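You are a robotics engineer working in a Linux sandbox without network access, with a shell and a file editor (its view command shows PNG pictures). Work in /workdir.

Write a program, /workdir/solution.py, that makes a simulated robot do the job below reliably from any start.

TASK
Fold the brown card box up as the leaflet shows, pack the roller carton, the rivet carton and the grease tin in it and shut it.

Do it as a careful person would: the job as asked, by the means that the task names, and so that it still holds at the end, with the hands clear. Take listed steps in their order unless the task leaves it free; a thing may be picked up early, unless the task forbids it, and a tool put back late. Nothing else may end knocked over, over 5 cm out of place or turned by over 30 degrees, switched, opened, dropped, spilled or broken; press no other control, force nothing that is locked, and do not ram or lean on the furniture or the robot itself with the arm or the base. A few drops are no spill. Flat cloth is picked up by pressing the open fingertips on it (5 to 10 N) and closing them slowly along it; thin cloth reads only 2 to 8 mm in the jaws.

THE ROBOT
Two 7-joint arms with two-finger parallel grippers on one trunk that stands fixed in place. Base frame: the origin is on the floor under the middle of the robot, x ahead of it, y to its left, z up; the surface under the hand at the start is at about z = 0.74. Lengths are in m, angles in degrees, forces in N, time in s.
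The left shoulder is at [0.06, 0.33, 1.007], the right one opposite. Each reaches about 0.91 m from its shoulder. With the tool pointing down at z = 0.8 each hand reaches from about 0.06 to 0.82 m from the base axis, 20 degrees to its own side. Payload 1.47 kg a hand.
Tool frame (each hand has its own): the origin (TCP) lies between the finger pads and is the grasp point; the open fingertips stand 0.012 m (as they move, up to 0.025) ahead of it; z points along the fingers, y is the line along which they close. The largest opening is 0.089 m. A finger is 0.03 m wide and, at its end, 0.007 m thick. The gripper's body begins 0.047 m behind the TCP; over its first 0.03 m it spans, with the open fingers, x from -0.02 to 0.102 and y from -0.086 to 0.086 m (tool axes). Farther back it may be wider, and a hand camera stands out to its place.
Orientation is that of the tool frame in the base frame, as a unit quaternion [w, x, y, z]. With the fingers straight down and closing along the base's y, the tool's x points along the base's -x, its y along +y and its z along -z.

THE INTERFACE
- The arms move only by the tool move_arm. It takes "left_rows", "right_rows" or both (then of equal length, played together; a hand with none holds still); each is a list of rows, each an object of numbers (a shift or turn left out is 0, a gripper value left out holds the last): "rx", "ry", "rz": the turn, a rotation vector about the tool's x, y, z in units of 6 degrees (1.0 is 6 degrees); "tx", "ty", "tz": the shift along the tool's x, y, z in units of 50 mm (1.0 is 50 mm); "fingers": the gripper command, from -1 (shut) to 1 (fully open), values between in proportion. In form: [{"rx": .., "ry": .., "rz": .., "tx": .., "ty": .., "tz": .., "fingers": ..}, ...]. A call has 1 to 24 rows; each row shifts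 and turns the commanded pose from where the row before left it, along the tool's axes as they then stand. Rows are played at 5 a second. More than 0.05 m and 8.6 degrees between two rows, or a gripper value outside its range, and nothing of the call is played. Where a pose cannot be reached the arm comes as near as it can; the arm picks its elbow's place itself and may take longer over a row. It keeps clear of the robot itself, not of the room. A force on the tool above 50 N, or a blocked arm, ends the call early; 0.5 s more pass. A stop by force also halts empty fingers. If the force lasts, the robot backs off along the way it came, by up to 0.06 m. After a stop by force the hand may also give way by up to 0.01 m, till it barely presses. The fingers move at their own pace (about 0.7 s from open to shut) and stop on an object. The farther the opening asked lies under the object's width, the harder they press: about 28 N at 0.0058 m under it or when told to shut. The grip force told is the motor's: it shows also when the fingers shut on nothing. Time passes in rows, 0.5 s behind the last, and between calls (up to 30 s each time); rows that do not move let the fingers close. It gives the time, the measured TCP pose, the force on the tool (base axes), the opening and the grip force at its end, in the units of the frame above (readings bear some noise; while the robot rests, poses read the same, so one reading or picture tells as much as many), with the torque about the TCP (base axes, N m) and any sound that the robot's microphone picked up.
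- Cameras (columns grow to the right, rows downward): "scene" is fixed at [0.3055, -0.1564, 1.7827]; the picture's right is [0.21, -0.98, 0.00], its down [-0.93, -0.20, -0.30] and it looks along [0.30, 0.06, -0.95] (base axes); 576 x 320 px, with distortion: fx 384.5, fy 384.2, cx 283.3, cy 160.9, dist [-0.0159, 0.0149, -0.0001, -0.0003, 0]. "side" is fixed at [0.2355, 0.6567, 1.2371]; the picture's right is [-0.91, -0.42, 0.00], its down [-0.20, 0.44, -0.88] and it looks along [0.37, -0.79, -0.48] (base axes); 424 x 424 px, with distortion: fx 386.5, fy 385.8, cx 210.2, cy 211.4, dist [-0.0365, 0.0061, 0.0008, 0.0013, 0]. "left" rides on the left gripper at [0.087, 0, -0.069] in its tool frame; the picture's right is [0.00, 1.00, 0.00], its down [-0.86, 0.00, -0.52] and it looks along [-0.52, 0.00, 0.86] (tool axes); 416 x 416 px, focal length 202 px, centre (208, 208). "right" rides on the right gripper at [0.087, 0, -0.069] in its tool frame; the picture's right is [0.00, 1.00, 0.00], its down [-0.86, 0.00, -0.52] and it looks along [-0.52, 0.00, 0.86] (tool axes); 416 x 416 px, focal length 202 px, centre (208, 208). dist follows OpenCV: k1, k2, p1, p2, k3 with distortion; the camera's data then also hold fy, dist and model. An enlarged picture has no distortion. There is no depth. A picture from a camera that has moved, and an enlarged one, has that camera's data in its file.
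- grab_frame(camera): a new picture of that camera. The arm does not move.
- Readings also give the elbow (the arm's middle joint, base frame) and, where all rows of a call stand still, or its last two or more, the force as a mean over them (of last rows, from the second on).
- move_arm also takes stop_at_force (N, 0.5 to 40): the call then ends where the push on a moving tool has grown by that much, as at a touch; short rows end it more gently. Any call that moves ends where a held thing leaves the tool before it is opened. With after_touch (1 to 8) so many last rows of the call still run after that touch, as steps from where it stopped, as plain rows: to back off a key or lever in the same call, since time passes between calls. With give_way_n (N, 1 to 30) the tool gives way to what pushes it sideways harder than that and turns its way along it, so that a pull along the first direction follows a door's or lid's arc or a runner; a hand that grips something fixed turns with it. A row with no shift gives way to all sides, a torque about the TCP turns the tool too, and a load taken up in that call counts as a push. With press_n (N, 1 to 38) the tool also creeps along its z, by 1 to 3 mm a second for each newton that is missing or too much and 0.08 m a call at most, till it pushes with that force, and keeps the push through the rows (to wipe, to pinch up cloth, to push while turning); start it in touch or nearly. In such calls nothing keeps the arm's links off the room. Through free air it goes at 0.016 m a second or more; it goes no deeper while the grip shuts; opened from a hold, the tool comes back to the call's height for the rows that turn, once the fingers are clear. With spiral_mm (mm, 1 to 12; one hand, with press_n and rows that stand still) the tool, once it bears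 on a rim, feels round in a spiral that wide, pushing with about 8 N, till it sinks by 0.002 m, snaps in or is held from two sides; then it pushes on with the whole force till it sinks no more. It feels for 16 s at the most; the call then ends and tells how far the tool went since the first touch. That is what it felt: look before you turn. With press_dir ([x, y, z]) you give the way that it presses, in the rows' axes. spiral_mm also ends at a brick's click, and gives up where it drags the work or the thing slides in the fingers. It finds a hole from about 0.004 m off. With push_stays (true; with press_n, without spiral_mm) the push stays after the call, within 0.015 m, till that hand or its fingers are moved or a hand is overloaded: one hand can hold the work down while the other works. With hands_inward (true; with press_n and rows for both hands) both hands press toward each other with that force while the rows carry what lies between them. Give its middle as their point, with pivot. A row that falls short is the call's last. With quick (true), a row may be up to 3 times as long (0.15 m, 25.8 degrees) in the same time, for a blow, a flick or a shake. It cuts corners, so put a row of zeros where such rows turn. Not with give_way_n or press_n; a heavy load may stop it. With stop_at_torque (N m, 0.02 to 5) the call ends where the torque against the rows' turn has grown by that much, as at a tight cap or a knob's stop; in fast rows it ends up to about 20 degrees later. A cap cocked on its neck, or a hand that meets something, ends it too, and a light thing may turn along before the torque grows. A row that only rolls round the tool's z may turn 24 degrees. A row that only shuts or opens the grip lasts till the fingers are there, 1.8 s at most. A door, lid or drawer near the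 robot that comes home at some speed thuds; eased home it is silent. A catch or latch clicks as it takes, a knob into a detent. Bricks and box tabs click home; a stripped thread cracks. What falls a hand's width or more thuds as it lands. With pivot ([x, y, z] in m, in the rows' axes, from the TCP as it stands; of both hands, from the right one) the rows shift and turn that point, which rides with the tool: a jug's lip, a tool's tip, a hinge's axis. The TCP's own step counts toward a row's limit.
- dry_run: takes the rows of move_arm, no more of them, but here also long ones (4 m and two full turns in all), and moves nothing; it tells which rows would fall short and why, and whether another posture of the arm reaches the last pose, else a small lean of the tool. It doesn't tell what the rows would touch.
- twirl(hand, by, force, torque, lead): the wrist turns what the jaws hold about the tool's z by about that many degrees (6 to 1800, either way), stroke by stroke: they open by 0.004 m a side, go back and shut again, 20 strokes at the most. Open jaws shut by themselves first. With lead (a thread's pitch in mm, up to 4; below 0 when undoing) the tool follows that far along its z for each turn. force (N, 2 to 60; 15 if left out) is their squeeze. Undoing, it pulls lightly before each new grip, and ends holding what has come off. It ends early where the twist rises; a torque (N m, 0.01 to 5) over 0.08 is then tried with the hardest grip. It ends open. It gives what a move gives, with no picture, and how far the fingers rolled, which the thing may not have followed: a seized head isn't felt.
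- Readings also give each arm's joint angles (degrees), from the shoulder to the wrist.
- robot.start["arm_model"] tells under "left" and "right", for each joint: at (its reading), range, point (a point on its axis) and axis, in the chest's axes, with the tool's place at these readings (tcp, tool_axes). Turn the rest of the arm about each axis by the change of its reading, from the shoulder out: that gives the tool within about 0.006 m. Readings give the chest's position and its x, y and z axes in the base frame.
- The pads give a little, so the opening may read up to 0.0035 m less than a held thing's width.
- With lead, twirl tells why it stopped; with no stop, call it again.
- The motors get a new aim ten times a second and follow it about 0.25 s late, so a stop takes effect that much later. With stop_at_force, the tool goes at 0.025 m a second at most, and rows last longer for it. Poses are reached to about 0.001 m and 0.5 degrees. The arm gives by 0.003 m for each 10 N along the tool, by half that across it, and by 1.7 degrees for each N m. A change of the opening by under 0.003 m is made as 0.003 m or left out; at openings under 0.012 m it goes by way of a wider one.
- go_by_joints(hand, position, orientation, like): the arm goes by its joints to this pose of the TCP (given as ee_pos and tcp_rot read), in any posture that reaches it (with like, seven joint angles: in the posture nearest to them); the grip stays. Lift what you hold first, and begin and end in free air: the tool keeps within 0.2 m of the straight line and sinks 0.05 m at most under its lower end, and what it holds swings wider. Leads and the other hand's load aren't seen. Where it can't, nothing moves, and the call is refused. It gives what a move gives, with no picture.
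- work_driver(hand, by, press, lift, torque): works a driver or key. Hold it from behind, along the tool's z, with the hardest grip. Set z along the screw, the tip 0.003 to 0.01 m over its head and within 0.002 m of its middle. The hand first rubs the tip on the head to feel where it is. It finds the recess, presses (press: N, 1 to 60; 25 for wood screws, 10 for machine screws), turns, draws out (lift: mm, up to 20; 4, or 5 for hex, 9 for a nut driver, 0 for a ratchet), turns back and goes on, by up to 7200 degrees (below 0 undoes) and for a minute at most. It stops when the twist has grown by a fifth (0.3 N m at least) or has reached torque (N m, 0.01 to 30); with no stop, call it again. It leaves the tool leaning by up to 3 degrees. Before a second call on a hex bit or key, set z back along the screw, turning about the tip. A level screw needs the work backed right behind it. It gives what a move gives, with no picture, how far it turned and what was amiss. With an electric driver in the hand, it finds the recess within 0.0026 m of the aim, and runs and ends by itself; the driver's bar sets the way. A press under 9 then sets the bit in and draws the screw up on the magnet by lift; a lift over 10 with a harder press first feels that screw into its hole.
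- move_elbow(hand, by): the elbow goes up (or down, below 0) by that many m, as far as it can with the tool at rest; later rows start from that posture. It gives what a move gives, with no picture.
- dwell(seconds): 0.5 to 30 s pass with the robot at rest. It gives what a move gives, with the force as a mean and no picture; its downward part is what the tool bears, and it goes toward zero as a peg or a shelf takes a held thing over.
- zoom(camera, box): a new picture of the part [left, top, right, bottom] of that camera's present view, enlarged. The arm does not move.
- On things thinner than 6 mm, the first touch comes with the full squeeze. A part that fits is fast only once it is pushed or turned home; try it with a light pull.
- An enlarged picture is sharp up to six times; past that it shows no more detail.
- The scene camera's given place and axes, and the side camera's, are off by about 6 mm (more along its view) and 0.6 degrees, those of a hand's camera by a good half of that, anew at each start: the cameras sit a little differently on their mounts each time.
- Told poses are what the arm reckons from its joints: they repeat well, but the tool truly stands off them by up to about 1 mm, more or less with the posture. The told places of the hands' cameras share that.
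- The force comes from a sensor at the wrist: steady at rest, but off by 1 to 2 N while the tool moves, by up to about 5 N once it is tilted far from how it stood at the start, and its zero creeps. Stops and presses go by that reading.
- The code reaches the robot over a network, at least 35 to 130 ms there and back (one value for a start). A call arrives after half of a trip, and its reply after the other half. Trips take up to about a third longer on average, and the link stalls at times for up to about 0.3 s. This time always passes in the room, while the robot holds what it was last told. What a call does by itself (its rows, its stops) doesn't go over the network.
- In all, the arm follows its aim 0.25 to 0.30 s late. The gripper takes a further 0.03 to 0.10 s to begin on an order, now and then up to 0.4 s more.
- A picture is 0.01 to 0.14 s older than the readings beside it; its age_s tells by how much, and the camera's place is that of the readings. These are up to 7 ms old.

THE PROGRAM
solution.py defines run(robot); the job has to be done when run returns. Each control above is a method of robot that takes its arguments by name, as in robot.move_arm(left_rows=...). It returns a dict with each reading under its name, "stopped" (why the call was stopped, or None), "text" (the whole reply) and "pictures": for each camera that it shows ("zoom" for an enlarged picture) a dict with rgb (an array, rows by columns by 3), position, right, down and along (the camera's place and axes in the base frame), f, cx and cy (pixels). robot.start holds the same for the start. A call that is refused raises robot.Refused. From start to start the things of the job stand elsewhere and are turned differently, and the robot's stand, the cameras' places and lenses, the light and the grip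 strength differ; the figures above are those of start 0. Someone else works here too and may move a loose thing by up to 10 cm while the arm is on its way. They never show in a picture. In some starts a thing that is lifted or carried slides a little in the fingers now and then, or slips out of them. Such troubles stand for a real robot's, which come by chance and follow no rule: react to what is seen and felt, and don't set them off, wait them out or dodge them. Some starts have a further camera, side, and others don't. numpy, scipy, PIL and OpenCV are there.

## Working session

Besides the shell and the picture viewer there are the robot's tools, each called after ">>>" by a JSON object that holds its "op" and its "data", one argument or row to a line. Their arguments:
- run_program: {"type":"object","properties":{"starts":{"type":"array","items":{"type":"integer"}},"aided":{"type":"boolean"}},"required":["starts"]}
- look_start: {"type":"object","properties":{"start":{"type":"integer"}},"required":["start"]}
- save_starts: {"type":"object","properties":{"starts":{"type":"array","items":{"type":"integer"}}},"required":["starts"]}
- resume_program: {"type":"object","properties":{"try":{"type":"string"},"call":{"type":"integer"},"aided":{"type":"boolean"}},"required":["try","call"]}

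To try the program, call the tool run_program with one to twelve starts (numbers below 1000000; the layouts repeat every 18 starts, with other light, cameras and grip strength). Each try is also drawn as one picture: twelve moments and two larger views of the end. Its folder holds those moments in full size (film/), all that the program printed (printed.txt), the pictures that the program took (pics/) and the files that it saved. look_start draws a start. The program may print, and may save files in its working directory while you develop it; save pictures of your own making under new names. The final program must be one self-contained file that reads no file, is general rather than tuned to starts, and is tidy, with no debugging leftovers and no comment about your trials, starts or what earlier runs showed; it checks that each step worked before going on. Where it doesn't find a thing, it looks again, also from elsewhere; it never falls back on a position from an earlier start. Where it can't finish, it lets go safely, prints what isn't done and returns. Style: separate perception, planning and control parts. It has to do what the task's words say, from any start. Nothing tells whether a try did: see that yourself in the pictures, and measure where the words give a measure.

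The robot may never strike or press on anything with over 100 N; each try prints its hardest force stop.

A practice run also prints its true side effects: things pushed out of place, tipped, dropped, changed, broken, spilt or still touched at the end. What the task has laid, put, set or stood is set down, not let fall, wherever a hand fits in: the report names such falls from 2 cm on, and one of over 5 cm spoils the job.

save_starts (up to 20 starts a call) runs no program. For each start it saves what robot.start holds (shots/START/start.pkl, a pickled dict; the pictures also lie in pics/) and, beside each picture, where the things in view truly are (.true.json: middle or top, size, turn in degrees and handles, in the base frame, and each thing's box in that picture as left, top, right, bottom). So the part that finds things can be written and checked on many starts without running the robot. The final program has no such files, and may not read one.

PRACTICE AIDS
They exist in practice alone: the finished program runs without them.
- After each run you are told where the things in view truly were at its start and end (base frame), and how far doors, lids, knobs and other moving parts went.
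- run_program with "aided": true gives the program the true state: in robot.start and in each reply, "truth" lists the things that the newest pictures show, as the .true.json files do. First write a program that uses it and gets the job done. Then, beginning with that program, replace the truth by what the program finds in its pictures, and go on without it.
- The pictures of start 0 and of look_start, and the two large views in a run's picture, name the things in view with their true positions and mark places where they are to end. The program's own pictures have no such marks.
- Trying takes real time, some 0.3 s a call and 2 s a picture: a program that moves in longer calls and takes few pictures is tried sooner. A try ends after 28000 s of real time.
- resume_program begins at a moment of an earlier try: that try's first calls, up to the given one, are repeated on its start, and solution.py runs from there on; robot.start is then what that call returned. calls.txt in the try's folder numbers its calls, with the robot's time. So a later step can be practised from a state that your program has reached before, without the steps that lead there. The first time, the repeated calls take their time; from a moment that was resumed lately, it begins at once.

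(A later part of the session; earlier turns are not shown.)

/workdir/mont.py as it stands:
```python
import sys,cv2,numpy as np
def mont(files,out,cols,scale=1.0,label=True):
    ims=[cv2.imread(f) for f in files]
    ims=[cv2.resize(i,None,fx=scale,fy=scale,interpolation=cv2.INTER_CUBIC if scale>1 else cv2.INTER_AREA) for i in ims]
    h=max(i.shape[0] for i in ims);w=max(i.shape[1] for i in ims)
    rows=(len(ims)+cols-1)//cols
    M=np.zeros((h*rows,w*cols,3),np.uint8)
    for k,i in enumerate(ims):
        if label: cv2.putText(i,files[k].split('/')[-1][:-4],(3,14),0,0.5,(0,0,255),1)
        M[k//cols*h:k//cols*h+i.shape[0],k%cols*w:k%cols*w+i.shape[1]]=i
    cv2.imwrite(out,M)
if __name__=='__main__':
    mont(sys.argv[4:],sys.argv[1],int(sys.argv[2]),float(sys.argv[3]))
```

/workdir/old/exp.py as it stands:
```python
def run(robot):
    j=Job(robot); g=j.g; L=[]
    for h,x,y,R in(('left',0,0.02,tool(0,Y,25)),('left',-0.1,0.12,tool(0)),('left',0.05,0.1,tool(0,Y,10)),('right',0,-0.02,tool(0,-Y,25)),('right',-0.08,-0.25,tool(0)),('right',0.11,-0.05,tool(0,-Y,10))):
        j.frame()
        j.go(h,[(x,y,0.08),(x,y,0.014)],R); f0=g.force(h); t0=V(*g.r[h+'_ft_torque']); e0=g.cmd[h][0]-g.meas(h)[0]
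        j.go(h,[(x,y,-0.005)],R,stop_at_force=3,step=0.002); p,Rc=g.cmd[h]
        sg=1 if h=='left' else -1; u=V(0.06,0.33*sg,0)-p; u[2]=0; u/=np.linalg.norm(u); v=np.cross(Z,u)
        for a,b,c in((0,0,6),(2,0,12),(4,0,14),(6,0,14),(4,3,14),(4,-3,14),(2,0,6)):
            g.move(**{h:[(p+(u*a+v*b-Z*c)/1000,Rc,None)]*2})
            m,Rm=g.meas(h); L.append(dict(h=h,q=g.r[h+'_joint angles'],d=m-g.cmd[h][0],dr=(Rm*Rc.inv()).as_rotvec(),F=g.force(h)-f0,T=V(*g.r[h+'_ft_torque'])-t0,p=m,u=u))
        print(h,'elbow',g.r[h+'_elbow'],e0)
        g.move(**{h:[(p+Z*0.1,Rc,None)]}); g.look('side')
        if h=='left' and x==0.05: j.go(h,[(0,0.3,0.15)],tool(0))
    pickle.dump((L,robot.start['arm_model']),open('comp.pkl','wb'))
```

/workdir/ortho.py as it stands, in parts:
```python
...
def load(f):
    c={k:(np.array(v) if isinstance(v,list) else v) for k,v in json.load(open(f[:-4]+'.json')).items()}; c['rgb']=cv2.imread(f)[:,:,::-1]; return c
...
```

```bash
cd /workdir; cat skills.py; cat dev.py; cat exp.py
```

```text
def behind(root, out, angle, length, R, shape, clear=0, depth=13):
    along = np.cross(out, Z)
    spoke, outside = out * cosd(angle) + Z * sind(angle), out * sind(angle) - Z * cosd(angle)
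    face, up = root + 1.5 * outside, R.apply(-Z)
    up = unit(up - along * (up @ along))
    if up @ outside < 0 and angle < 200:
        flank = unit(out - up * (out @ up))
        tip = face + spoke * length - up * (depth + (shape @ up).min()) - flank * (shape @ flank).min()
    else:
        tip = face + spoke * (length - depth) - shape[np.argmin(shape @ outside)]
        tip -= along * ((tip - root) @ along)
    tip += out * clear
    tip[2] = max(tip[2], 2 - shape[:, 2].min())
    return tip


class Job:
    def __init__(self, robot):
        self.robot, self.arms = robot, Arms(robot, dev_start(robot))
        dev_truth(robot.start); dev_peek(self); self.locate()

    def locate(self):
        self.box = dev_frame()

    def go(self, hand, tips, R, width=0.0, across=0.0, **options):
        return self.arms.move({hand: [self.box.pose(p, R, width, across) for p in tips]}, **options)

    def at(self, hand, across=0.0):
        return self.box.local(self.arms.tip(hand, across))

    def felt(self, hand):
        return self.box.R.inv().apply(self.arms.force(hand))

    def rise(self, hand, height=110):
        gap = height - self.at(hand)[2]
        if gap > 2:
            self.arms.shift(hand, Z * gap / 1000)

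    def hover(self, hand, x, y, R, width=0.0, across=0.0, height=110):
        self.rise(hand, height)
        self.arms.travel(hand, *self.box.pose((x, y, height), R, width, across))

    def park(self, hand, y=200):
        self.rise(hand, 130)
        self.arms.move({hand: [(self.box.pose((0, y * SIGN[hand], 150), DOWN)[0], self.arms.aim[hand][1], None)]})

    def touch_down(self, hand, x, y, R, z, beyond=8):
        z -= lowest(R)
        self.go(hand, [(x, y, z + 7)], R)
        return self.go(hand, [(x, y, z - beyond)], R, stop_at_force=2.5, step=2)

    def bear(self, hand, force):
        self.arms.shift(hand, -self.arms.give(hand, self.box.R.apply(force)), step=5)

    def hold(self, hand, x, y, R, down, against=(0, 0)):
        self.hover(hand, x, y, R)
        if not self.touch_down(hand, x, y, R, 3): raise Trouble('felt nothing')
        self.bear(hand, vec(*against, down)); self.locate(); dev_log(self, 'hold', hand)

    def let_go(self, hand):
        p, R = self.arms.pose(hand)
        self.arms.move({hand: [(p + Z * 0.002, self.arms.aim[hand][1], None)]}, step=8)
        self.rise(hand)

    def reach_edge(self, hand, edge, out, R):
        R = leant(R, -out, 3)
        x, y, _ = edge + out * 14
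        self.hover(hand, x, y, R)
        return self.touch_down(hand, x, y, R, 0, 4)

    def lift_edge(self, hand, out, radius, push, on_table, stages=(0, 20, 40, 55)):
        if on_table:
            self.bear(hand, 5 * Z + 2 * out)
        else:
            self.arms.shift(hand, Z * 0.002)
        self.arms.shift(hand, self.box.R.apply(-out) * 0.007, step=3)
        spoke = lambda a: out * cosd(a) + Z * sind(a)
        def pressing(path, angle):
            way = self.arms.aim[hand][1].inv().apply(self.box.R.apply(-spoke(angle)))
            self.arms.move({hand: path}, press_n=push, press_dir=[float(a) for a in way])
        pressing([self.arms.aim[hand] + (None,)] * 4, 0); dev_log(self, ' pre', hand, OTHER[hand])
        for a0, a1 in zip(stages, stages[1:]):
            p, aim = self.arms.aim[hand]
            n = min(24, int(np.radians(a1 - a0) * radius / 1.2) + 1)
            pressing([(p + self.box.R.apply(spoke(a) - spoke(a0)) * radius / 1000, aim, None) for a in np.linspace(a0, a1, n + 1)[1:]], a0 * 1.1)
            self.locate(); dev_log(self, ' lift%d' % a1, hand, OTHER[hand])
            if self.felt(hand) @ spoke(a1) < 0.3 * push: raise Trouble('slipped')
        self.arms.shift(hand, self.box.R.apply(out * 0.7 * radius + Z * 5) / 1000, step=8)
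        self.arms.sync(hand); self.locate(); dev_log(self, 'lifted')

    def sweep(self, hand, hinge, out, length, lean_at, first, last, wait=0, exact=False):
        def pose(angle, clear=0):
            R = lean_at(angle)
            return self.box.pose(behind(hinge + 1.5 * Z, out, angle, length, R, R.apply(FINGERS), clear, np.interp(angle, [90, 135], [25, 14])), R)
        p, R, w = pose(first, 8)
        self.arms.move({hand: [(p + Z * 0.03, R, w), (p, R, w)]}, step=20)
        self.arms.move({hand: [pose(a) for a in np.linspace(first + 8, last, int((last - first) / 7) + 1)]}, step=8)
        dev_log(self, 'swept', hand)
        for _ in range(3 * exact):
            self.arms.wait(2)
            self.arms.shift(hand, 0.9 * (pose(last)[0] - self.arms.pose(hand)[0])); dev_log(self, ' more', hand)
        if wait:
            self.arms.wait(wait); dev_log(self, ' held', hand)
        end = min(65, last * 0.4)
        back = [pose(a) for a in np.linspace(last, end, 7)[1:]] + [pose(end, 8)]
        self.arms.move({hand: back + [(back[-1][0] + Z * 0.06,) + back[-1][1:]]}, step=20)
        self.locate(); dev_log(self, 'rest')

    def drag(self, goal):
        spots = {'left': (0, 40), 'right': (0, -200)}
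        R = {'left': tool(-90, Y, 15), 'right': tool(90, -Y, 5)}
        for h in spots:
            self.hover(h, *spots[h], R[h])
        for h in spots:
            self.touch_down(h, *spots[h], R[h], 3)
        z = {h: self.at(h)[2] - 6 for h in spots}
        end = Frame(*(self.box.origin + (goal.origin - self.box.origin) * 1.3)[:2], self.box.yaw + (goal.yaw - self.box.yaw) * 1.3)
        self.arms.move({h: [self.box.pose((*spots[h], z[h]), R[h])] + [end.pose((*spots[h], z[h]), R[h])] for h in spots}, step=5)
        dev_log(self, 'dragged', *spots)
        self.arms.move({h: [end.pose((*spots[h], 10), R[h]), end.pose((*spots[h], 110), R[h])] for h in spots})
        self.locate(); dev_log(self, 'up')

    def fold_side(self, sx):
        hand, holder, y = 'right', 'left', -25
        R, out = tool(90, -Y, 10), sx * X
        hinge = vec(sx * 86.6, y, 0)
        self.park(holder, 130)
        on_table = self.reach_edge(hand, hinge + 53 * out, out, R)
        self.hold(holder, -12 * sx, y + 6, tool(-90, Y, 25), 28, (-8 * sx, 0))
        self.lift_edge(hand, out, 53, 14, on_table)
        self.sweep(hand, hinge, out, 53, lambda a: tool(90, -Y, np.interp(a, [60, 110], [10, 22])), 20, 154, wait=7, exact=True)
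        self.let_go(holder); self.locate()

    def fold_ear(self, hand, sx, sy, R, last=153, r=44, first=-32, wait=6):
        shape = R.apply(FINGERS)
        def tip(a, clear=0, up=0):
            spoke, outside = vec(-sx * sind(a), sy * cosd(a), 0), vec(sx * cosd(a), sy * sind(a), 0)
            touch = shape[np.argmin(shape @ outside)]
            return vec(sx * 86.6, sy * 88.3, 7 + up - lowest(R)) + spoke * r + outside * (1.5 + clear) - touch * [1, 1, 0]
        self.hover(hand, *tip(first, 9)[:2], R, height=85)
        self.go(hand, [tip(first, 9)], R, step=20)
        self.go(hand, [tip(a) for a in np.linspace(first, last, 21)], R, step=15); dev_log(self, 'ear', hand)
        self.arms.wait(wait)
        self.go(hand, [tip(a) for a in np.linspace(last, 80, 7)[1:]] + [tip(80, 6), tip(80, 6, 75)], R, step=20); dev_log(self, 'rest')

    def square_side(self, hand, sx, y, R):
        self.hover(hand, sx * 120, y, R, height=85)
        self.go(hand, [(sx * 120, y, 35)], R, step=20)
        self.go(hand, [(sx * 99.8, y, 35)], R, step=6); dev_log(self, 'square', hand)
        self.go(hand, [(sx * 112, y, 35), (sx * 112, y, 85)], R, step=15); dev_log(self, 'rest')

    def fold_ears(self, hand):
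        sy, holder = SIGN[hand], OTHER[hand]
        self.park(hand, 160)
        self.hold(holder, 0, -sy * 45, tool(90 * sy, -Y * sy, 22), 14)
        for sx in (1, -1):
            self.fold_ear(hand, sx, sy, tool(180, Y * sy, 13))
        if sy < 0:
            for sx in (-1, 1):
                self.square_side(hand, sx, sy * 50, tool(-90 * sy))
        self.park(hand, 160); self.let_go(holder); self.locate()

    def raise_front(self, x=46):
        hand, holder = 'left', 'right'
        R = tool(180)
        self.park(holder, 130)
        on_table = self.reach_edge(hand, vec(x, 203.8, 0), Y, R)
        self.hold(holder, x * 0.3, -40, tool(90, -Y, 25), 28, (0, -8))
        self.lift_edge(hand, Y, 56, 14, on_table)
        self.sweep(hand, vec(0, 149, 3), Y, 50, lambda a: R, 22, 174, wait=8)
        dev_peek(self, at=(0, 90, 30), half=0.13)
        def pose(wall, width, back=0):
            R = tool(180, -Y, 4 + 0.55 * wall)
            return self.box.pose(vec(0, 91.7 + 59.5 * cosd(wall), 1.5 + 59.5 * sind(wall)) + R.apply(-Z) * (22 + back), R, width)
        self.rise(hand, 95)
        self.arms.move({hand: [pose(0, 40, 70), pose(0, 40)]}, step=20)
        self.arms.move({hand: [pose(0, w) for w in (30, 20, 10, 0, 0, 0)]}); dev_log(self, 'grip w%.1f' % self.arms.width(hand), hand)
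        for part in ((6, 12, 18, 24), (32, 40, 48)):
            self.arms.move({hand: [pose(a, 0) for a in part]}, step=4); dev_log(self, 'wall%d' % part[-1], hand)
        self.arms.wait(4)
        self.arms.move({hand: [pose(38, 0), pose(27, 0)] + [pose(27, w) for w in (15, 30, 40, 40)]}, step=6)
        self.arms.move({hand: [pose(27, 40, 50)]}, step=20)
        dev_peek(self, at=(0, 90, 30), half=0.13); dev_log(self, 'raised', hand)

    def roll_front(self):
        hand = 'left'
        finger = FINGERS.copy(); finger[:, 1] = np.minimum(finger[:, 1], 0)
        R = tool(180, Y, 28)
        def pose(wall, clear=0, up=0):
            return self.box.pose(behind(vec(0, 91.7, 1.5), Y, wall, 56, R, R.apply(finger), clear, 15) + Z * up, R, OPEN, -OPEN / 2)
        self.rise(hand, 120)
        self.arms.travel(hand, *pose(18, 10, 95))
        self.arms.move({hand: [pose(18, 10)]}, step=20)
        for part in ((25, 35, 45, 55), (65, 75, 82, 88.5)):
            self.arms.move({hand: [pose(a) for a in part]}, step=6); dev_log(self, 'wall', hand)
        dev_peek(self, at=(0, 70, 50), half=0.13)
        def jaws(lean, width, z):
            return self.box.pose((0, 93.9, z), tool(180, Y, lean), width, -width / 2)
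        for part in ([(28, w, 42) for w in (80, 70, 60, 52, 46, 42, 42)], [(20, 42, 39), (12, 42, 35)], [(5, 41, 28), (0, 38, 22)], [(0, w, 18) for w in (34, 29, 24, 19, 14)], [(0, 10, 18)] * 3):
            self.arms.move({hand: [jaws(*a) for a in part]}, step=5); dev_log(self, 'jaws%d,%d w%.1f' % (*part[-1][:2], self.arms.width(hand)), hand)
            dev_peek(self, at=(0, 70, 50), half=0.13)
        self.arms.shift(hand, 0 * Z, 0); dev_log(self, 'pinch w%.1f' % self.arms.width(hand), hand)
        self.arms.shift(hand, 0 * Z, 30); self.rise(hand); dev_peek(self, at=(0, 70, 50), half=0.13); dev_log(self, 'front', hand)
np.set_printoptions(precision=1, suppress=True, linewidth=200)
TRUTH = {}
def dev_truth(r):
    t = r.get('truth')
    if t is None: return
    if isinstance(t, dict): t = t.get('things', [])
    for x in t: TRUTH[x['name'].replace('brown card box ', '')] = dict(x, t=r.get('time_s'))
    TRUTH['seen'] = [x['name'].replace('brown card box ', '') for x in t]
def dev_note(a):
    r = a.reading; dev_truth(r)
    with open('joints.txt', 'a') as f: print('%6.1f' % r['time_s'], *['%s %s p%s' % (h[0], np.array(r[h + '_joint angles']).round(), (np.array(r[h + '_ee_pos']) * 1000).round()) for h in ('left', 'right')], r['right_elbow'], file=f)
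    extra = [l for l in r['text'].split('\n') if not l.startswith(('time_s', 'left_', 'right_', 'chest')) and not any(k in l for k in ('joints allow', 'as much as was asked', 'stops so far', 'hardest press'))]
    if extra: print('   >>', r['time_s'], ' | '.join(extra)[:200])
    e = r['right_elbow']
    if e[1] < min(a.elbow_y - 0.02, -0.44): a.elbow_y = e[1]; print('   elbow', r['time_s'], e)
SHORT = {'right side': 'near', 'left side': 'far', 'right front ear': 'nfe', 'left front ear': 'ffe', 'right back ear': 'nbe', 'left back ear': 'fbe', 'front wall': 'fw', 'wall top': 'wt', 'inner wall': 'iw', 'back wall': 'bw', 'lid': 'lid', 'lid flap': 'flap', 'right lid wing': 'nw', 'left lid wing': 'fwing'}
def dev_state():
    b = TRUTH.get('brown card box')
    if b is None: return ''
    return 'box %.0f %.0f %.0f y%.0f t%d ' % (*(np.array(b['centre']) * 1000 - [0, 0, 740]), wrap(b['yaw'] + 180), b['tilt']) + ' '.join('%s%.0f' % (SHORT[k], TRUTH[k]['now']) for k in SHORT if k in TRUTH['seen'] and abs(TRUTH[k]['now']) > 1.5)
def dev_log(j, tag, *hands):
    print('%5.1f' % j.arms.reading['time_s'], tag, *['%s %s F%s' % (h[0], j.box.local(j.arms.tip(h)), j.box.R.inv().apply(j.arms.force(h))) for h in hands], dev_state())
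def dev_frame():
    b = TRUTH['brown card box']; return Frame(b['centre'][0], b['centre'][1], wrap(b['yaw'] + 180))
def dev_peek(j, cam='side', at=(0, -60, 30), half=0.24):
    if not hasattr(j, 'cams'): j.cams = {}
    if cam not in j.cams:
        g = j.robot.grab_frame(camera=cam); dev_truth(g); j.cams[cam] = g['pictures'][cam]
    c = j.cams[cam]; d = dev_frame().world(at) - c['position']; z = d @ c['along']
    u = c['cx'] + c['f'] * (d @ c['right']) / z; v = c['cy'] + c['f'] * (d @ c['down']) / z; k = c['f'] * half / z
    H, W = c['rgb'].shape[:2]
    dev_truth(j.robot.zoom(camera=cam, box=[float(a) for a in (max(0, u - k * W / H), max(0, v - k), min(W, u + k * W / H), min(H, v + k))]))
def dev_travel(a, hand, joints, miss):
    d = np.array(a.reading[hand + '_joint angles']) - joints
    if abs(d).max() > 12 or miss > 1: print('   travel', hand, 'miss %.1f' % miss, joints.round(), 'got', np.array(a.reading[hand + '_joint angles']).round())
def dev_start(robot):
    import pickle
    if 'arm_model' in robot.start: return robot.start
    return DEV_START
DEV_START = {'arm_model': {'left': {'at': [39.9, -12.18, -13.37, 119.97, -2.92, 71.87, -152.17], 'range': [[-175.0, 175.0], [-116.0, 118.0], [-175.0, 175.0], [-3.0, 181.0], [-175.0, 175.0], [-95.0, 178.0], [-175.0, 175.0]], 'point': [[0.06, 0.33, 0.0], [0.06, 0.33, 0.0], [0.0126, 0.3696, 0.2864], [0.0587, 0.3469, 0.2972], [0.37, 0.1878, 0.2644], [0.37, 0.1878, 0.2644], [0.4373, 0.1524, 0.1674]], 'axis': [[0.0, 0.0, -1.0], [0.6414, 0.7672, 0.0], [0.1618, -0.1353, -0.9775], [0.4506, 0.8914, -0.0488], [-0.8414, 0.4423, 0.3106], [0.4652, 0.8852, -0.0003], [-0.0003, 0.0005, 1.0]], 'slides': [False, False, False, False, False, False, False], 'tcp': [0.4373, 0.1523, 0.0176], 'tool_axes': [[-1.0, -0.0018, -0.0003], [-0.0018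, 1.0, -0.0005], [0.0003, -0.0005, -1.0]]}, 'right': {'at': [82.16, -25.64, -49.13, 120.45, -19.56, 77.62, -139.83], 'range': [[-175.0, 175.0], [-116.0, 118.0], [-175.0, 175.0], [-3.0, 181.0], [-175.0, 175.0], [-95.0, 178.0], [-175.0, 175.0]], 'point': [[0.06, -0.33, 0.0], [0.06, -0.33, 0.0], [0.0427, -0.4556, 0.2641], [0.0863, -0.4304, 0.279], [0.3701, -0.2236, 0.2775], [0.3701, -0.2236, 0.2775], [0.4282, -0.1743, 0.1806]], 'axis': [[0.0, 0.0, 1.0], [-0.9907, 0.1364, 0.0], [-0.059, -0.4287, 0.9015], [-0.5552, 0.7646, 0.3273], [0.7451, 0.6321, -0.2127], [-0.6469, 0.7626, 0.0001], [0.0012, 0.0012, -1.0]], 'slides': [False, False, False, False, False, False, False], 'tcp': [0.4284, -0.1742, 0.0308], 'tool_axes': [[-1.0, -0.0024, -0.0012], [-0.0024, 1.0, 0.0012], [0.0012, 0.0012, -1.0]]}}, 'chest axes': [[1.0, 0.0004, 0.0], [-0.0004, 1.0, 0.0], [0.0, 0.0, 1.0]], 'chest position': [-0.0002, -0.0, 1.0069]}
def run(robot):
    j=Job(robot); hand='left'
    def pose(tilt, w, z):
        return j.box.pose((tilt, 88.6, z), tool(180, -X, tilt), w)
    j.arms.move({hand: [pose(0, 14, 20)] * 2 + [pose(a, 14, 20 + a / 4) for a in range(6, 43, 6)]}, step=8); dev_log(j, 'tilt w%.1f' % j.arms.width(hand), hand)
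    dev_peek(j, at=(0, 70, 50), half=0.13)
    for z in (24, 20, 16, 12, 8, 4):
        j.arms.move({hand: [pose(42, 14, z)]}, step=3); dev_log(j, 'z%d w%.1f' % (z, j.arms.width(hand)), hand)
        if j.felt(hand)[2] > 24: break
    dev_peek(j, at=(0, 70, 50), half=0.13)
    j.arms.shift(hand, 0 * Z, 0); dev_log(j, 'shut w%.1f' % j.arms.width(hand), hand)
    j.arms.shift(hand, -0.004 * Z, 0); dev_log(j, 'more w%.1f' % j.arms.width(hand), hand)
    j.arms.wait(3)
    j.arms.shift(hand, 0 * Z, 30); dev_log(j, 'open w%.1f' % j.arms.width(hand), hand)
    j.rise(hand); dev_peek(j, at=(0, 70, 50), half=0.13); dev_log(j, 'front', hand)
```

```bash
cd /workdir; ls runs; ls runs/034_start0/pics; cat runs/034_start0/printed.txt | tail -40; cat runs/032_start0/printed.txt | tail -60
```

```text
002_start0
003_start0
004_start0
005_start0
006_start0
007_start0
008_start0
009_start0
010_start0
011_start0
012_start0
013_start0
014_start0
015_start0
016_start0
017_start0
018_start0
019_start0
020_start0
021_start0
022_start0
023_start0
024_start0
025_start0
026_start0
027_start0
028_start0
029_start0
030_start0
031_start0
032_start0
033_start0
034_start0
204_side.json
204_side.png
205_zoom.json
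205_zoom.png
207_zoom.json
207_zoom.png
214_zoom.json
214_zoom.png
221_zoom.json
221_zoom.png
359.1 tilt w15.6 l [38.8 88.1 28. ] F[-5.6  0.9  1.4] box 527 -74 1 y-2 t0 near91 far91 nfe90 ffe90 nbe88 fbe90 fw90 wt42 iw128
361.0 z24 w15.1 l [41.7 88.6 24.6] F[-1.8 -0.3  4. ] box 527 -74 1 y-2 t0 near91 far91 nfe90 ffe90 nbe88 fbe90 fw90 wt45 iw126
362.0 z20 w14.8 l [42.1 88.6 21.5] F[-0.5 -0.6  5.1] box 527 -74 1 y-2 t0 near91 far91 nfe90 ffe90 nbe88 fbe90 fw90 wt46 iw126
   >> 363.6 stopped in row 2 (left hand): the held thing left the tool; the commanded pose is now the measured one
363.6 z16 w15.1 l [42.5 88.5 18.7] F[ 0.4 -0.   0.3] box 527 -74 2 y-2 t0 near91 far91 nfe90 ffe90 nbe88 fbe90 fw90 wt47 iw125
364.8 z12 w14.8 l [43.  88.8 18.5] F[-4.4  3.2 13.2] box 527 -74 1 y-2 t0 near91 far91 nfe90 ffe90 nbe88 fbe90 fw90 wt48 iw124
365.9 z8 w14.8 l [42.9 88.7 17.9] F[-6.4  4.5 19.6] box 527 -74 1 y-2 t0 near91 far91 nfe90 ffe90 nbe88 fbe90 fw90 wt49 iw124
366.9 z4 w14.5 l [42.8 88.7 17.2] F[-8.8  6.1 27. ] box 527 -74 1 y-2 t0 near91 far91 nfe90 ffe90 nbe88 fbe90 fw90 wt51 iw122
368.6 shut w12.8 l [43.1 90.2 16.4] F[-7.2  5.8 24.7] box 527 -74 2 y-2 t0 near91 far91 nfe90 ffe90 nbe88 fbe90 fw90 wt54 iw123
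369.5 more w12.8 l [43.3 90.3 16.3] F[-8.1  6.6 33.9] box 528 -74 2 y-2 t0 near92 far91 nfe90 ffe90 nbe88 fbe90 fw90 wt56 iw122
375.5 open w30.4 l [41.8 90.7 17.7] F[-0.3  1.1  3. ] box 530 -75 1 y0 t0 near91 far91 nfe90 ffe90 nbe88 fbe90 fw90 wt45 iw121
376.9 front l [42.1 88.6 92.6] F[0.1 0.6 0.4] box 529 -73 1 y0 t0 near91 far91 nfe89 ffe89 nbe88 fbe90 fw52 wt30 iw90
 43.0 hold l [-11.5 -19.4   8.9] F[-9.5  0.5 29.2] box 521 -79 1 y0 t0 
 46.7  pre r [144.7 -26.1   2.7] F[13.   2.9  0. ] l [-11.4 -19.4   8.9] F[-9.7  0.4 29.3] box 521 -79 1 y0 t0 
 50.6  lift20 r [141.1 -26.4  20.3] F[13.2  2.4  0. ] l [-11.5 -19.5   8.9] F[-9.8  0.4 29.3] box 521 -79 1 y0 t0 far20
 54.4  lift40 r [129.  -26.7  38.2] F[11.7  1.4  5. ] l [-11.5 -19.5   8.9] F[-9.6  0.4 29.2] box 521 -79 1 y0 t0 far44
 57.4  lift55 r [116.9 -26.5  47.9] F[ 9.3 -0.5  8.3] l [-11.5 -19.5   8.9] F[-9.6  0.  29.2] box 521 -79 1 y0 t0 far61
 59.9 lifted box 521 -79 1 y0 t0 far28
 66.4 swept r [ 63.  -26.3  32.3] F[4.2 0.3 7.5] box 521 -79 1 y0 t0 far138 ffe-5 fbe-5
 69.8  more r [ 60.6 -26.2  29.4] F[ 2.3 -1.4 14.3] box 521 -79 1 y0 t0 far143 ffe-16 fbe-16
 73.3  more r [ 59.4 -26.   27.2] F[ 2.8 -2.2 14.2] box 521 -79 1 y0 t0 far146 ffe-27 fbe-27
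 76.7  more r [ 59.2 -26.   26.1] F[ 2.  -2.6 16. ] box 522 -79 1 y0 t0 far148 ffe-32 fbe-32
 84.3  held r [ 56.3 -25.8  21. ] F[ 1.9 -2.   8.9] box 522 -79 1 y0 t0 far158 ffe-68 fbe-68
 87.2 rest box 522 -79 1 y0 t0 far93 ffe-36 fbe-36
104.5 hold l [ 12.  -18.7   8.9] F[ 2.6  2.8 29.3] box 522 -78 1 y0 t0 far93 ffe-36 fbe-36
108.1  pre r [-145.4  -25.    -0.7] F[-13.6   0.8   4.3] l [ 11.9 -18.7   8.9] F[ 3.   2.4 28.8] box 522 -78 2 y0 t0 far93 ffe-36 fbe-36
111.9  lift20 r [-143.8  -23.3   13.6] F[-13.7   0.   -1.6] l [ 11.6 -18.9   8.7] F[ 4.6  1.9 28.1] box 523 -78 1 y1 t0 near15 far93 ffe-36 fbe-36
115.8  lift40 r [-133.1  -22.7   33.1] F[-13.5  -1.5   4.8] l [ 12.1 -18.1   8.8] F[ 5.6  1.2 27.6] box 523 -79 1 y1 t0 near39 far93 ffe-36 fbe-36
118.8  lift55 r [-118.5  -22.5   45.3] F[-10.1  -3.4   8.2] l [ 12.2 -18.    8.8] F[ 5.6  1.4 27.7] box 523 -79 1 y1 t0 near60 far93 ffe-36 fbe-36
120.5 lifted box 523 -79 1 y1 t0 near27 far93 ffe-36 fbe-36
127.0 swept r [-62.9 -24.5  27.8] F[-12.9  -1.5  11.1] box 523 -79 1 y1 t0 near143 far93 nfe-14 ffe-36 nbe-14 fbe-36
130.4  more r [-61.1 -24.4  25.6] F[-13.3   0.1  10.6] box 523 -79 1 y1 t0 near147 far93 nfe-28 ffe-36 nbe-28 fbe-36
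133.9  more r [-59.9 -24.5  24.2] F[-13.5   0.    9.5] box 523 -79 1 y1 t0 near150 far93 nfe-39 ffe-36 nbe-39 fbe-36
137.3  more r [-57.9 -24.5  24.3] F[-8.6  2.3  5.5] box 523 -79 1 y1 t0 near152 far93 nfe-50 ffe-36 nbe-50 fbe-36
144.9  held r [-56.9 -24.8  24.6] F[-8.1  2.1  5.1] box 523 -79 1 y1 t0 near152 far93 nfe-50 ffe-36 nbe-50 fbe-36
147.6 rest box 523 -79 1 y1 t0 near91 far93 nfe-26 ffe-36 nbe-26 fbe-36
160.3 hold r [ -0.3 -44.9   7.6] F[-1.   2.5 14.2] box 522 -78 1 y1 t0 near91 far93 nfe-26 ffe-36 nbe-26 fbe-36
169.1 ear l [49.1 55.   9. ] F[-0.3  0.2 -0.1] box 522 -78 1 y1 t0 near91 far90 nfe-26 ffe151 nbe-26 fbe-36
178.5 rest box 522 -78 1 y1 t0 near91 far89 nfe-26 ffe89 nbe-26 fbe-36
186.7 ear l [-49.6  55.1   8.4] F[1.  0.1 0.5] box 522 -78 1 y1 t0 near89 far89 nfe153 ffe89 nbe-26 fbe-36
196.2 rest box 522 -79 1 y1 t0 near88 far89 nfe90 ffe89 nbe-26 fbe-36
209.6 hold l [ 0.8 45.1  8.1] F[-0.3  0.2 13.8] box 521 -79 1 y1 t0 near88 far89 nfe90 ffe89 nbe-26 fbe-36
218.5 ear r [ 50.1 -54.1   8.3] F[-0.4  0.3  0. ] box 521 -79 1 y1 t0 near88 far88 nfe90 ffe89 nbe-26 fbe154
228.1 rest box 521 -79 1 y1 t0 near88 far88 nfe90 ffe89 fbe90
236.2 ear r [-48.9 -54.3   8.4] F[ 0.3  0.4 -0.6] box 521 -79 1 y1 t0 near88 far88 nfe90 ffe89 nbe151 fbe90
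245.8 rest box 521 -79 1 y1 t0 near88 far88 nfe90 ffe89 nbe89 fbe90
251.8 square r [-99.9 -49.2  34.9] F[-1.9  1.4  0.5] box 521 -79 1 y1 t0 near92 far88 nfe90 ffe89 nbe89 fbe90
253.6 rest box 521 -79 1 y1 t0 near91 far88 nfe90 ffe89 nbe89 fbe90
258.9 square r [100.4 -49.8  35.3] F[ 0.5  0.5 -0.2] box 521 -79 1 y1 t0 near91 far91 nfe90 ffe89 nbe89 fbe90
260.6 rest box 521 -79 1 y1 t0 near91 far91 nfe90 ffe89 nbe89 fbe90
279.4 hold r [ 14.  -40.4   7.9] F[-3.3 -4.8 28.1] box 520 -79 1 y1 t0 near91 far91 nfe90 ffe89 nbe89 fbe90
282.9  pre l [ 45.7 211.7   0.1] F[-1.6 13.   8.2] r [ 14.1 -40.3   7.9] F[-2.8 -4.9 27.4] box 521 -79 1 y1 t0 near91 far91 nfe90 ffe89 nbe89 fbe90
287.0  lift20 l [ 44.7 208.8  14.3] F[ 0.2 14.1  2.3] r [ 13.2 -40.5   7.9] F[-3.2 -5.2 27.9] box 521 -79 1 y1 t0 near91 far91 nfe90 ffe89 nbe89 fbe90 wt7 iw7
291.0  lift40 l [ 44.9 198.7  34.9] F[-0.2 12.5  5.7] r [ 13.2 -40.6   7.9] F[-2.9 -5.4 27.7] box 521 -79 1 y1 t0 near91 far91 nfe90 ffe89 nbe89 fbe90 wt15 iw23
294.3  lift55 l [ 45.1 183.7  47.8] F[-1.7  9.6  9.2] r [ 13.2 -40.7   7.9] F[-2.7 -5.4 27.4] box 521 -79 1 y1 t0 near91 far91 nfe90 ffe89 nbe89 fbe90 wt11 iw49
295.9 lifted box 521 -79 1 y1 t0 near91 far91 nfe90 ffe89 nbe89 fbe90 iw20
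303.9 swept l [ -0.  119.1  11.7] F[0.2 2.5 4.5] box 521 -79 1 y1 t0 near91 far91 nfe90 ffe89 nbe89 fbe90 wt13 iw155
312.5  held l [ -0.1 119.2  11.6] F[0.2 2.5 4.5] box 521 -79 1 y1 t0 near91 far91 nfe90 ffe89 nbe89 fbe90 wt13 iw155
315.3 rest box 521 -79 1 y1 t0 near91 far91 nfe90 ffe89 nbe89 fbe90 iw92
320.8 grip w3.2 l [  0.4 150.4  23.3] F[0.4 2.7 2.1] box 521 -78 1 y1 t0 near91 far91 nfe90 ffe89 nbe89 fbe90 iw94
323.1 wall24 l [ -0.1 141.2  44.8] F[ 0.3  3.  -1.4] box 521 -78 1 y1 t0 near91 far91 nfe90 ffe89 nbe89 fbe90 fw22 iw85
325.5 wall48 l [ -0.2 121.4  64.5] F[-0.8  4.2  1. ] box 521 -78 1 y1 t0 near91 far91 nfe90 ffe89 nbe89 fbe90 fw48 iw72
334.8 raised l [  0.2 121.2  96.8] F[0.1 0.3 0.5] box 521 -78 1 y1 t0 near91 far91 nfe90 ffe89 nbe89 fbe90 fw24 iw82
343.8 wall l [ 0.3 79.6 53.3] F[-0.8  2.  -1. ] box 521 -78 1 y1 t0 near91 far91 nfe90 ffe89 nbe89 fbe90 fw55 iw82
345.6 wall l [ 0.6 56.5 62.6] F[-0.6  3.1 -1.2] box 521 -78 1 y1 t0 near91 far91 nfe90 ffe90 nbe89 fbe90 fw87 iw82
348.4 jaws28,42 w42.3 l [ 0.5 76.2 52.2] F[0.8 1.7 1. ] box 521 -78 1 y1 t0 near91 far91 nfe90 ffe90 nbe89 fbe90 fw88 wt2 iw90
349.9 jaws12,42 w42.8 l [ 0.1 74.  39.8] F[-0.7  1.3  1.7] box 521 -78 1 y1 t0 near91 far91 nfe90 ffe90 nbe89 fbe90 fw89 wt3 iw112
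351.5 jaws0,38 w37.2 l [ 0.9 76.1 21.9] F[-0.5  2.5  2.3] box 521 -78 1 y1 t0 near91 far91 nfe90 ffe90 nbe89 fbe90 fw90 wt4 iw134
353.5 jaws0,14 w18.4 l [ 1.2 85.  20.2] F[ 0.7 -1.2  3.8] box 521 -78 1 y1 t0 near91 far91 nfe90 ffe90 nbe89 fbe90 fw91 wt29 iw134
354.9 jaws0,10 w14.5 l [ 1.5 86.9 20.2] F[ 2.  -2.2  2. ] box 521 -78 1 y1 t0 near91 far91 nfe90 ffe90 nbe89 fbe90 fw91 wt40 iw129
355.8 pinch w11.2 l [ 1.5 88.7 19.8] F[0.2 0.5 3.6] box 521 -78 1 y1 t0 near91 far91 nfe90 ffe90 nbe89 fbe90 fw91 wt48 iw127
358.1 front l [ -0.2  89.6 109.5] F[0.  0.5 0. ] box 521 -78 1 y1 t0 near91 far91 nfe89 ffe89 nbe89 fbe90 fw52 wt20 iw93
```

```bash
cd /workdir; ls v pics old; cat show.py; python3 -c "
import json
d=json.load(open('shots/0/pics/000_scene.true.json'))
for t in (d if isinstance(d,list) else d.get('things')): print(t)
"
```

```text
old:
exp.py
lib.py
stages.py

pics:

v:
a.png
b.png
clear.py
ik.py
ik2.py
m.png
prof.py
import sys,json,pickle,numpy as np,cv2
def things(n):
    out={}
    for c in ['scene','right','left','side']:
        try: d=json.load(open(f'shots/{n}/pics/000_{c}.true.json'))
        except Exception: continue
        for t in d['things']: out[t['name']]=t
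    return out
if __name__=='__main__':
    for n in range(18):
        T=things(n)
        s=pickle.load(open(f'shots/{n}/start.pkl','rb'))
        print(n,list(s['pictures']),s['left_ee_pos'],s['right_ee_pos'],s['chest position'])
        for k,t in T.items():
            if 'size' in t: print('   ',k,t.get('centre',t.get('top')),t['size'],t['yaw'])
{'name': 'brown card box', 'centre': [0.591, -0.059, 0.741], 'size': [0.173, 0.183, 0.003], 'yaw': -176.0, 'tilt': 0, 'foot_top_z': [0.74, 0.743], 'box': [236, 142, 309, 205]}
{'name': 'roller carton', 'centre': [0.48, 0.193, 0.75], 'size': [0.08, 0.05, 0.02], 'yaw': 129.0, 'tilt': 0, 'foot_top_z': [0.74, 0.76], 'box': [161, 178, 193, 208]}
{'name': 'brown card box inside', 'top': [0.591, -0.061, 0.743], 'size': [0.146, 0.146], 'yaw': -176.0}
{'name': 'rivet carton', 'centre': [0.772, 0.164, 0.748], 'size': [0.06, 0.04, 0.017], 'yaw': 171.0, 'tilt': 0, 'foot_top_z': [0.74, 0.757], 'box': [204, 91, 225, 114]}
{'name': 'grease tin', 'centre': [0.692, -0.465, 0.748], 'size': [0.05, 0.05, 0.017], 'yaw': -8.0, 'tilt': 0, 'foot_top_z': [0.74, 0.757], 'box': [412, 161, 431, 179]}
{'name': 'brown card box right back ear', 'centre': [0.487, -0.185, 0.741], 'handles': [[0.493, -0.207, 0.741]], 'moves': 'turns', 'axis': [-1.0, -0.07, 0.0], 'pivot': [0.484, -0.156, 0.741], 'now': 0.0, 'shut_open': [90.0, 0.0]}
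{'name': 'brown card box right front ear', 'centre': [0.469, 0.05, 0.741], 'handles': [[0.472, 0.073, 0.741]], 'moves': 'turns', 'axis': [1.0, 0.07, 0.0], 'pivot': [0.471, 0.02, 0.741], 'now': -0.0, 'shut_open': [90.0, 0.0], 'box': [213, 198, 237, 219]}
{'name': 'brown card box inner wall', 'centre': [0.577, 0.118, 0.741], 'handles': [[0.576, 0.136, 0.741]], 'moves': 'turns', 'axis': [1.0, 0.07, 0.0], 'pivot': [0.579, 0.092, 0.741], 'now': -0.0, 'shut_open': [90.0, 0.0], 'box': [198, 139, 226, 196]}
{'name': 'brown card box right side', 'centre': [0.478, -0.068, 0.741], 'moves': 'turns', 'axis': [-0.07, 1.0, 0.0], 'pivot': [0.504, -0.066, 0.741], 'now': 0.0, 'shut_open': [90.0, 0.0], 'box': [234, 200, 281, 226]}
{'name': 'brown card box wall top', 'centre': [0.58, 0.089, 0.741], 'moves': 'turns', 'axis': [1.0, 0.07, 0.0], 'pivot': [0.58, 0.085, 0.741], 'now': -0.0, 'shut_open': [90.0, 0.0], 'box': [215, 140, 228, 196]}
{'name': 'brown card box front wall', 'centre': [0.582, 0.059, 0.741], 'moves': 'turns', 'axis': [1.0, 0.07, 0.0], 'pivot': [0.584, 0.032, 0.741], 'now': -0.0, 'shut_open': [90.0, 0.0], 'box': [217, 139, 247, 200]}
{'name': 'brown card box right lid wing', 'centre': [0.506, -0.301, 0.741], 'handles': [[0.49, -0.314, 0.741]], 'moves': 'turns', 'axis': [-0.07, 1.0, 0.0], 'pivot': [0.526, -0.296, 0.741], 'now': 0.0, 'shut_open': [90.0, 0.0]}
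{'name': 'brown card box back wall', 'centre': [0.599, -0.177, 0.741], 'moves': 'turns', 'axis': [-1.0, -0.07, 0.0], 'pivot': [0.597, -0.151, 0.741], 'now': -0.0, 'shut_open': [90.0, 0.0], 'box': [307, 151, 328, 166]}
{'name': 'brown card box lid', 'centre': [0.608, -0.29, 0.741], 'moves': 'turns', 'axis': [-1.0, -0.07, 0.0], 'pivot': [0.601, -0.203, 0.741], 'now': 0.0, 'shut_open': [90.0, 0.0], 'box': [326, 154, 388, 209]}
{'name': 'brown card box left front ear', 'centre': [0.695, 0.066, 0.741], 'handles': [[0.682, 0.088, 0.741]], 'moves': 'turns', 'axis': [1.0, 0.07, 0.0], 'pivot': [0.697, 0.037, 0.741], 'now': -0.0, 'shut_open': [90.0, 0.0], 'box': [228, 125, 250, 142]}
{'name': 'brown card box left back ear', 'centre': [0.712, -0.168, 0.741], 'handles': [[0.703, -0.191, 0.741]], 'moves': 'turns', 'axis': [-1.0, -0.07, 0.0], 'pivot': [0.711, -0.139, 0.741], 'now': 0.0, 'shut_open': [90.0, 0.0], 'box': [308, 135, 330, 153]}
```

```bash
cd /workdir; python3 mont.py v/m.png 2 1 runs/034_start0/pics/205_zoom.png runs/034_start0/pics/207_zoom.png runs/034_start0/pics/214_zoom.png runs/034_start0/pics/221_zoom.png; ls runs/032_start0/pics; tail -45 runs/032_start0/calls.txt
```

```text
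000_left.json
000_left.png
000_right.json
000_right.png
000_scene.json
000_scene.png
000_side.json
000_side.png
001_side.json
001_side.png
002_zoom.json
002_zoom.png
172_zoom.json
172_zoom.png
182_zoom.json
182_zoom.png
190_zoom.json
190_zoom.png
192_zoom.json
192_zoom.png
194_zoom.json
194_zoom.png
196_zoom.json
196_zoom.png
198_zoom.json
198_zoom.png
200_zoom.json
200_zoom.png
205_zoom.json
205_zoom.png
126 278.0 s move_arm
127 279.4 s move_arm
128 280.3 s move_arm
129 281.5 s move_arm
130 282.9 s move_arm
131 287.0 s move_arm
132 291.0 s move_arm
133 294.3 s move_arm
134 295.9 s move_arm
135 297.6 s move_arm
136 303.0 s move_arm
137 303.9 s move_arm
138 312.5 s dwell
139 315.3 s move_arm
140 315.4 s zoom
141 316.2 s move_arm
142 318.3 s move_arm
143 320.8 s move_arm
144 323.1 s move_arm
145 325.5 s move_arm
146 330.1 s dwell
147 333.4 s move_arm
148 334.8 s move_arm
149 334.9 s zoom
150 336.5 s move_arm
151 337.8 s move_arm
152 339.7 s go_by_joints
153 341.3 s move_arm
154 343.8 s move_arm
155 345.6 s move_arm
156 345.7 s zoom
157 348.4 s move_arm
158 348.5 s zoom
159 349.9 s move_arm
160 350.0 s zoom
161 351.5 s move_arm
162 351.6 s zoom
163 353.5 s move_arm
164 353.6 s zoom
165 354.9 s move_arm
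166 355.0 s zoom
167 355.8 s move_arm
168 356.9 s move_arm
169 358.1 s move_arm
170 358.2 s zoom
```

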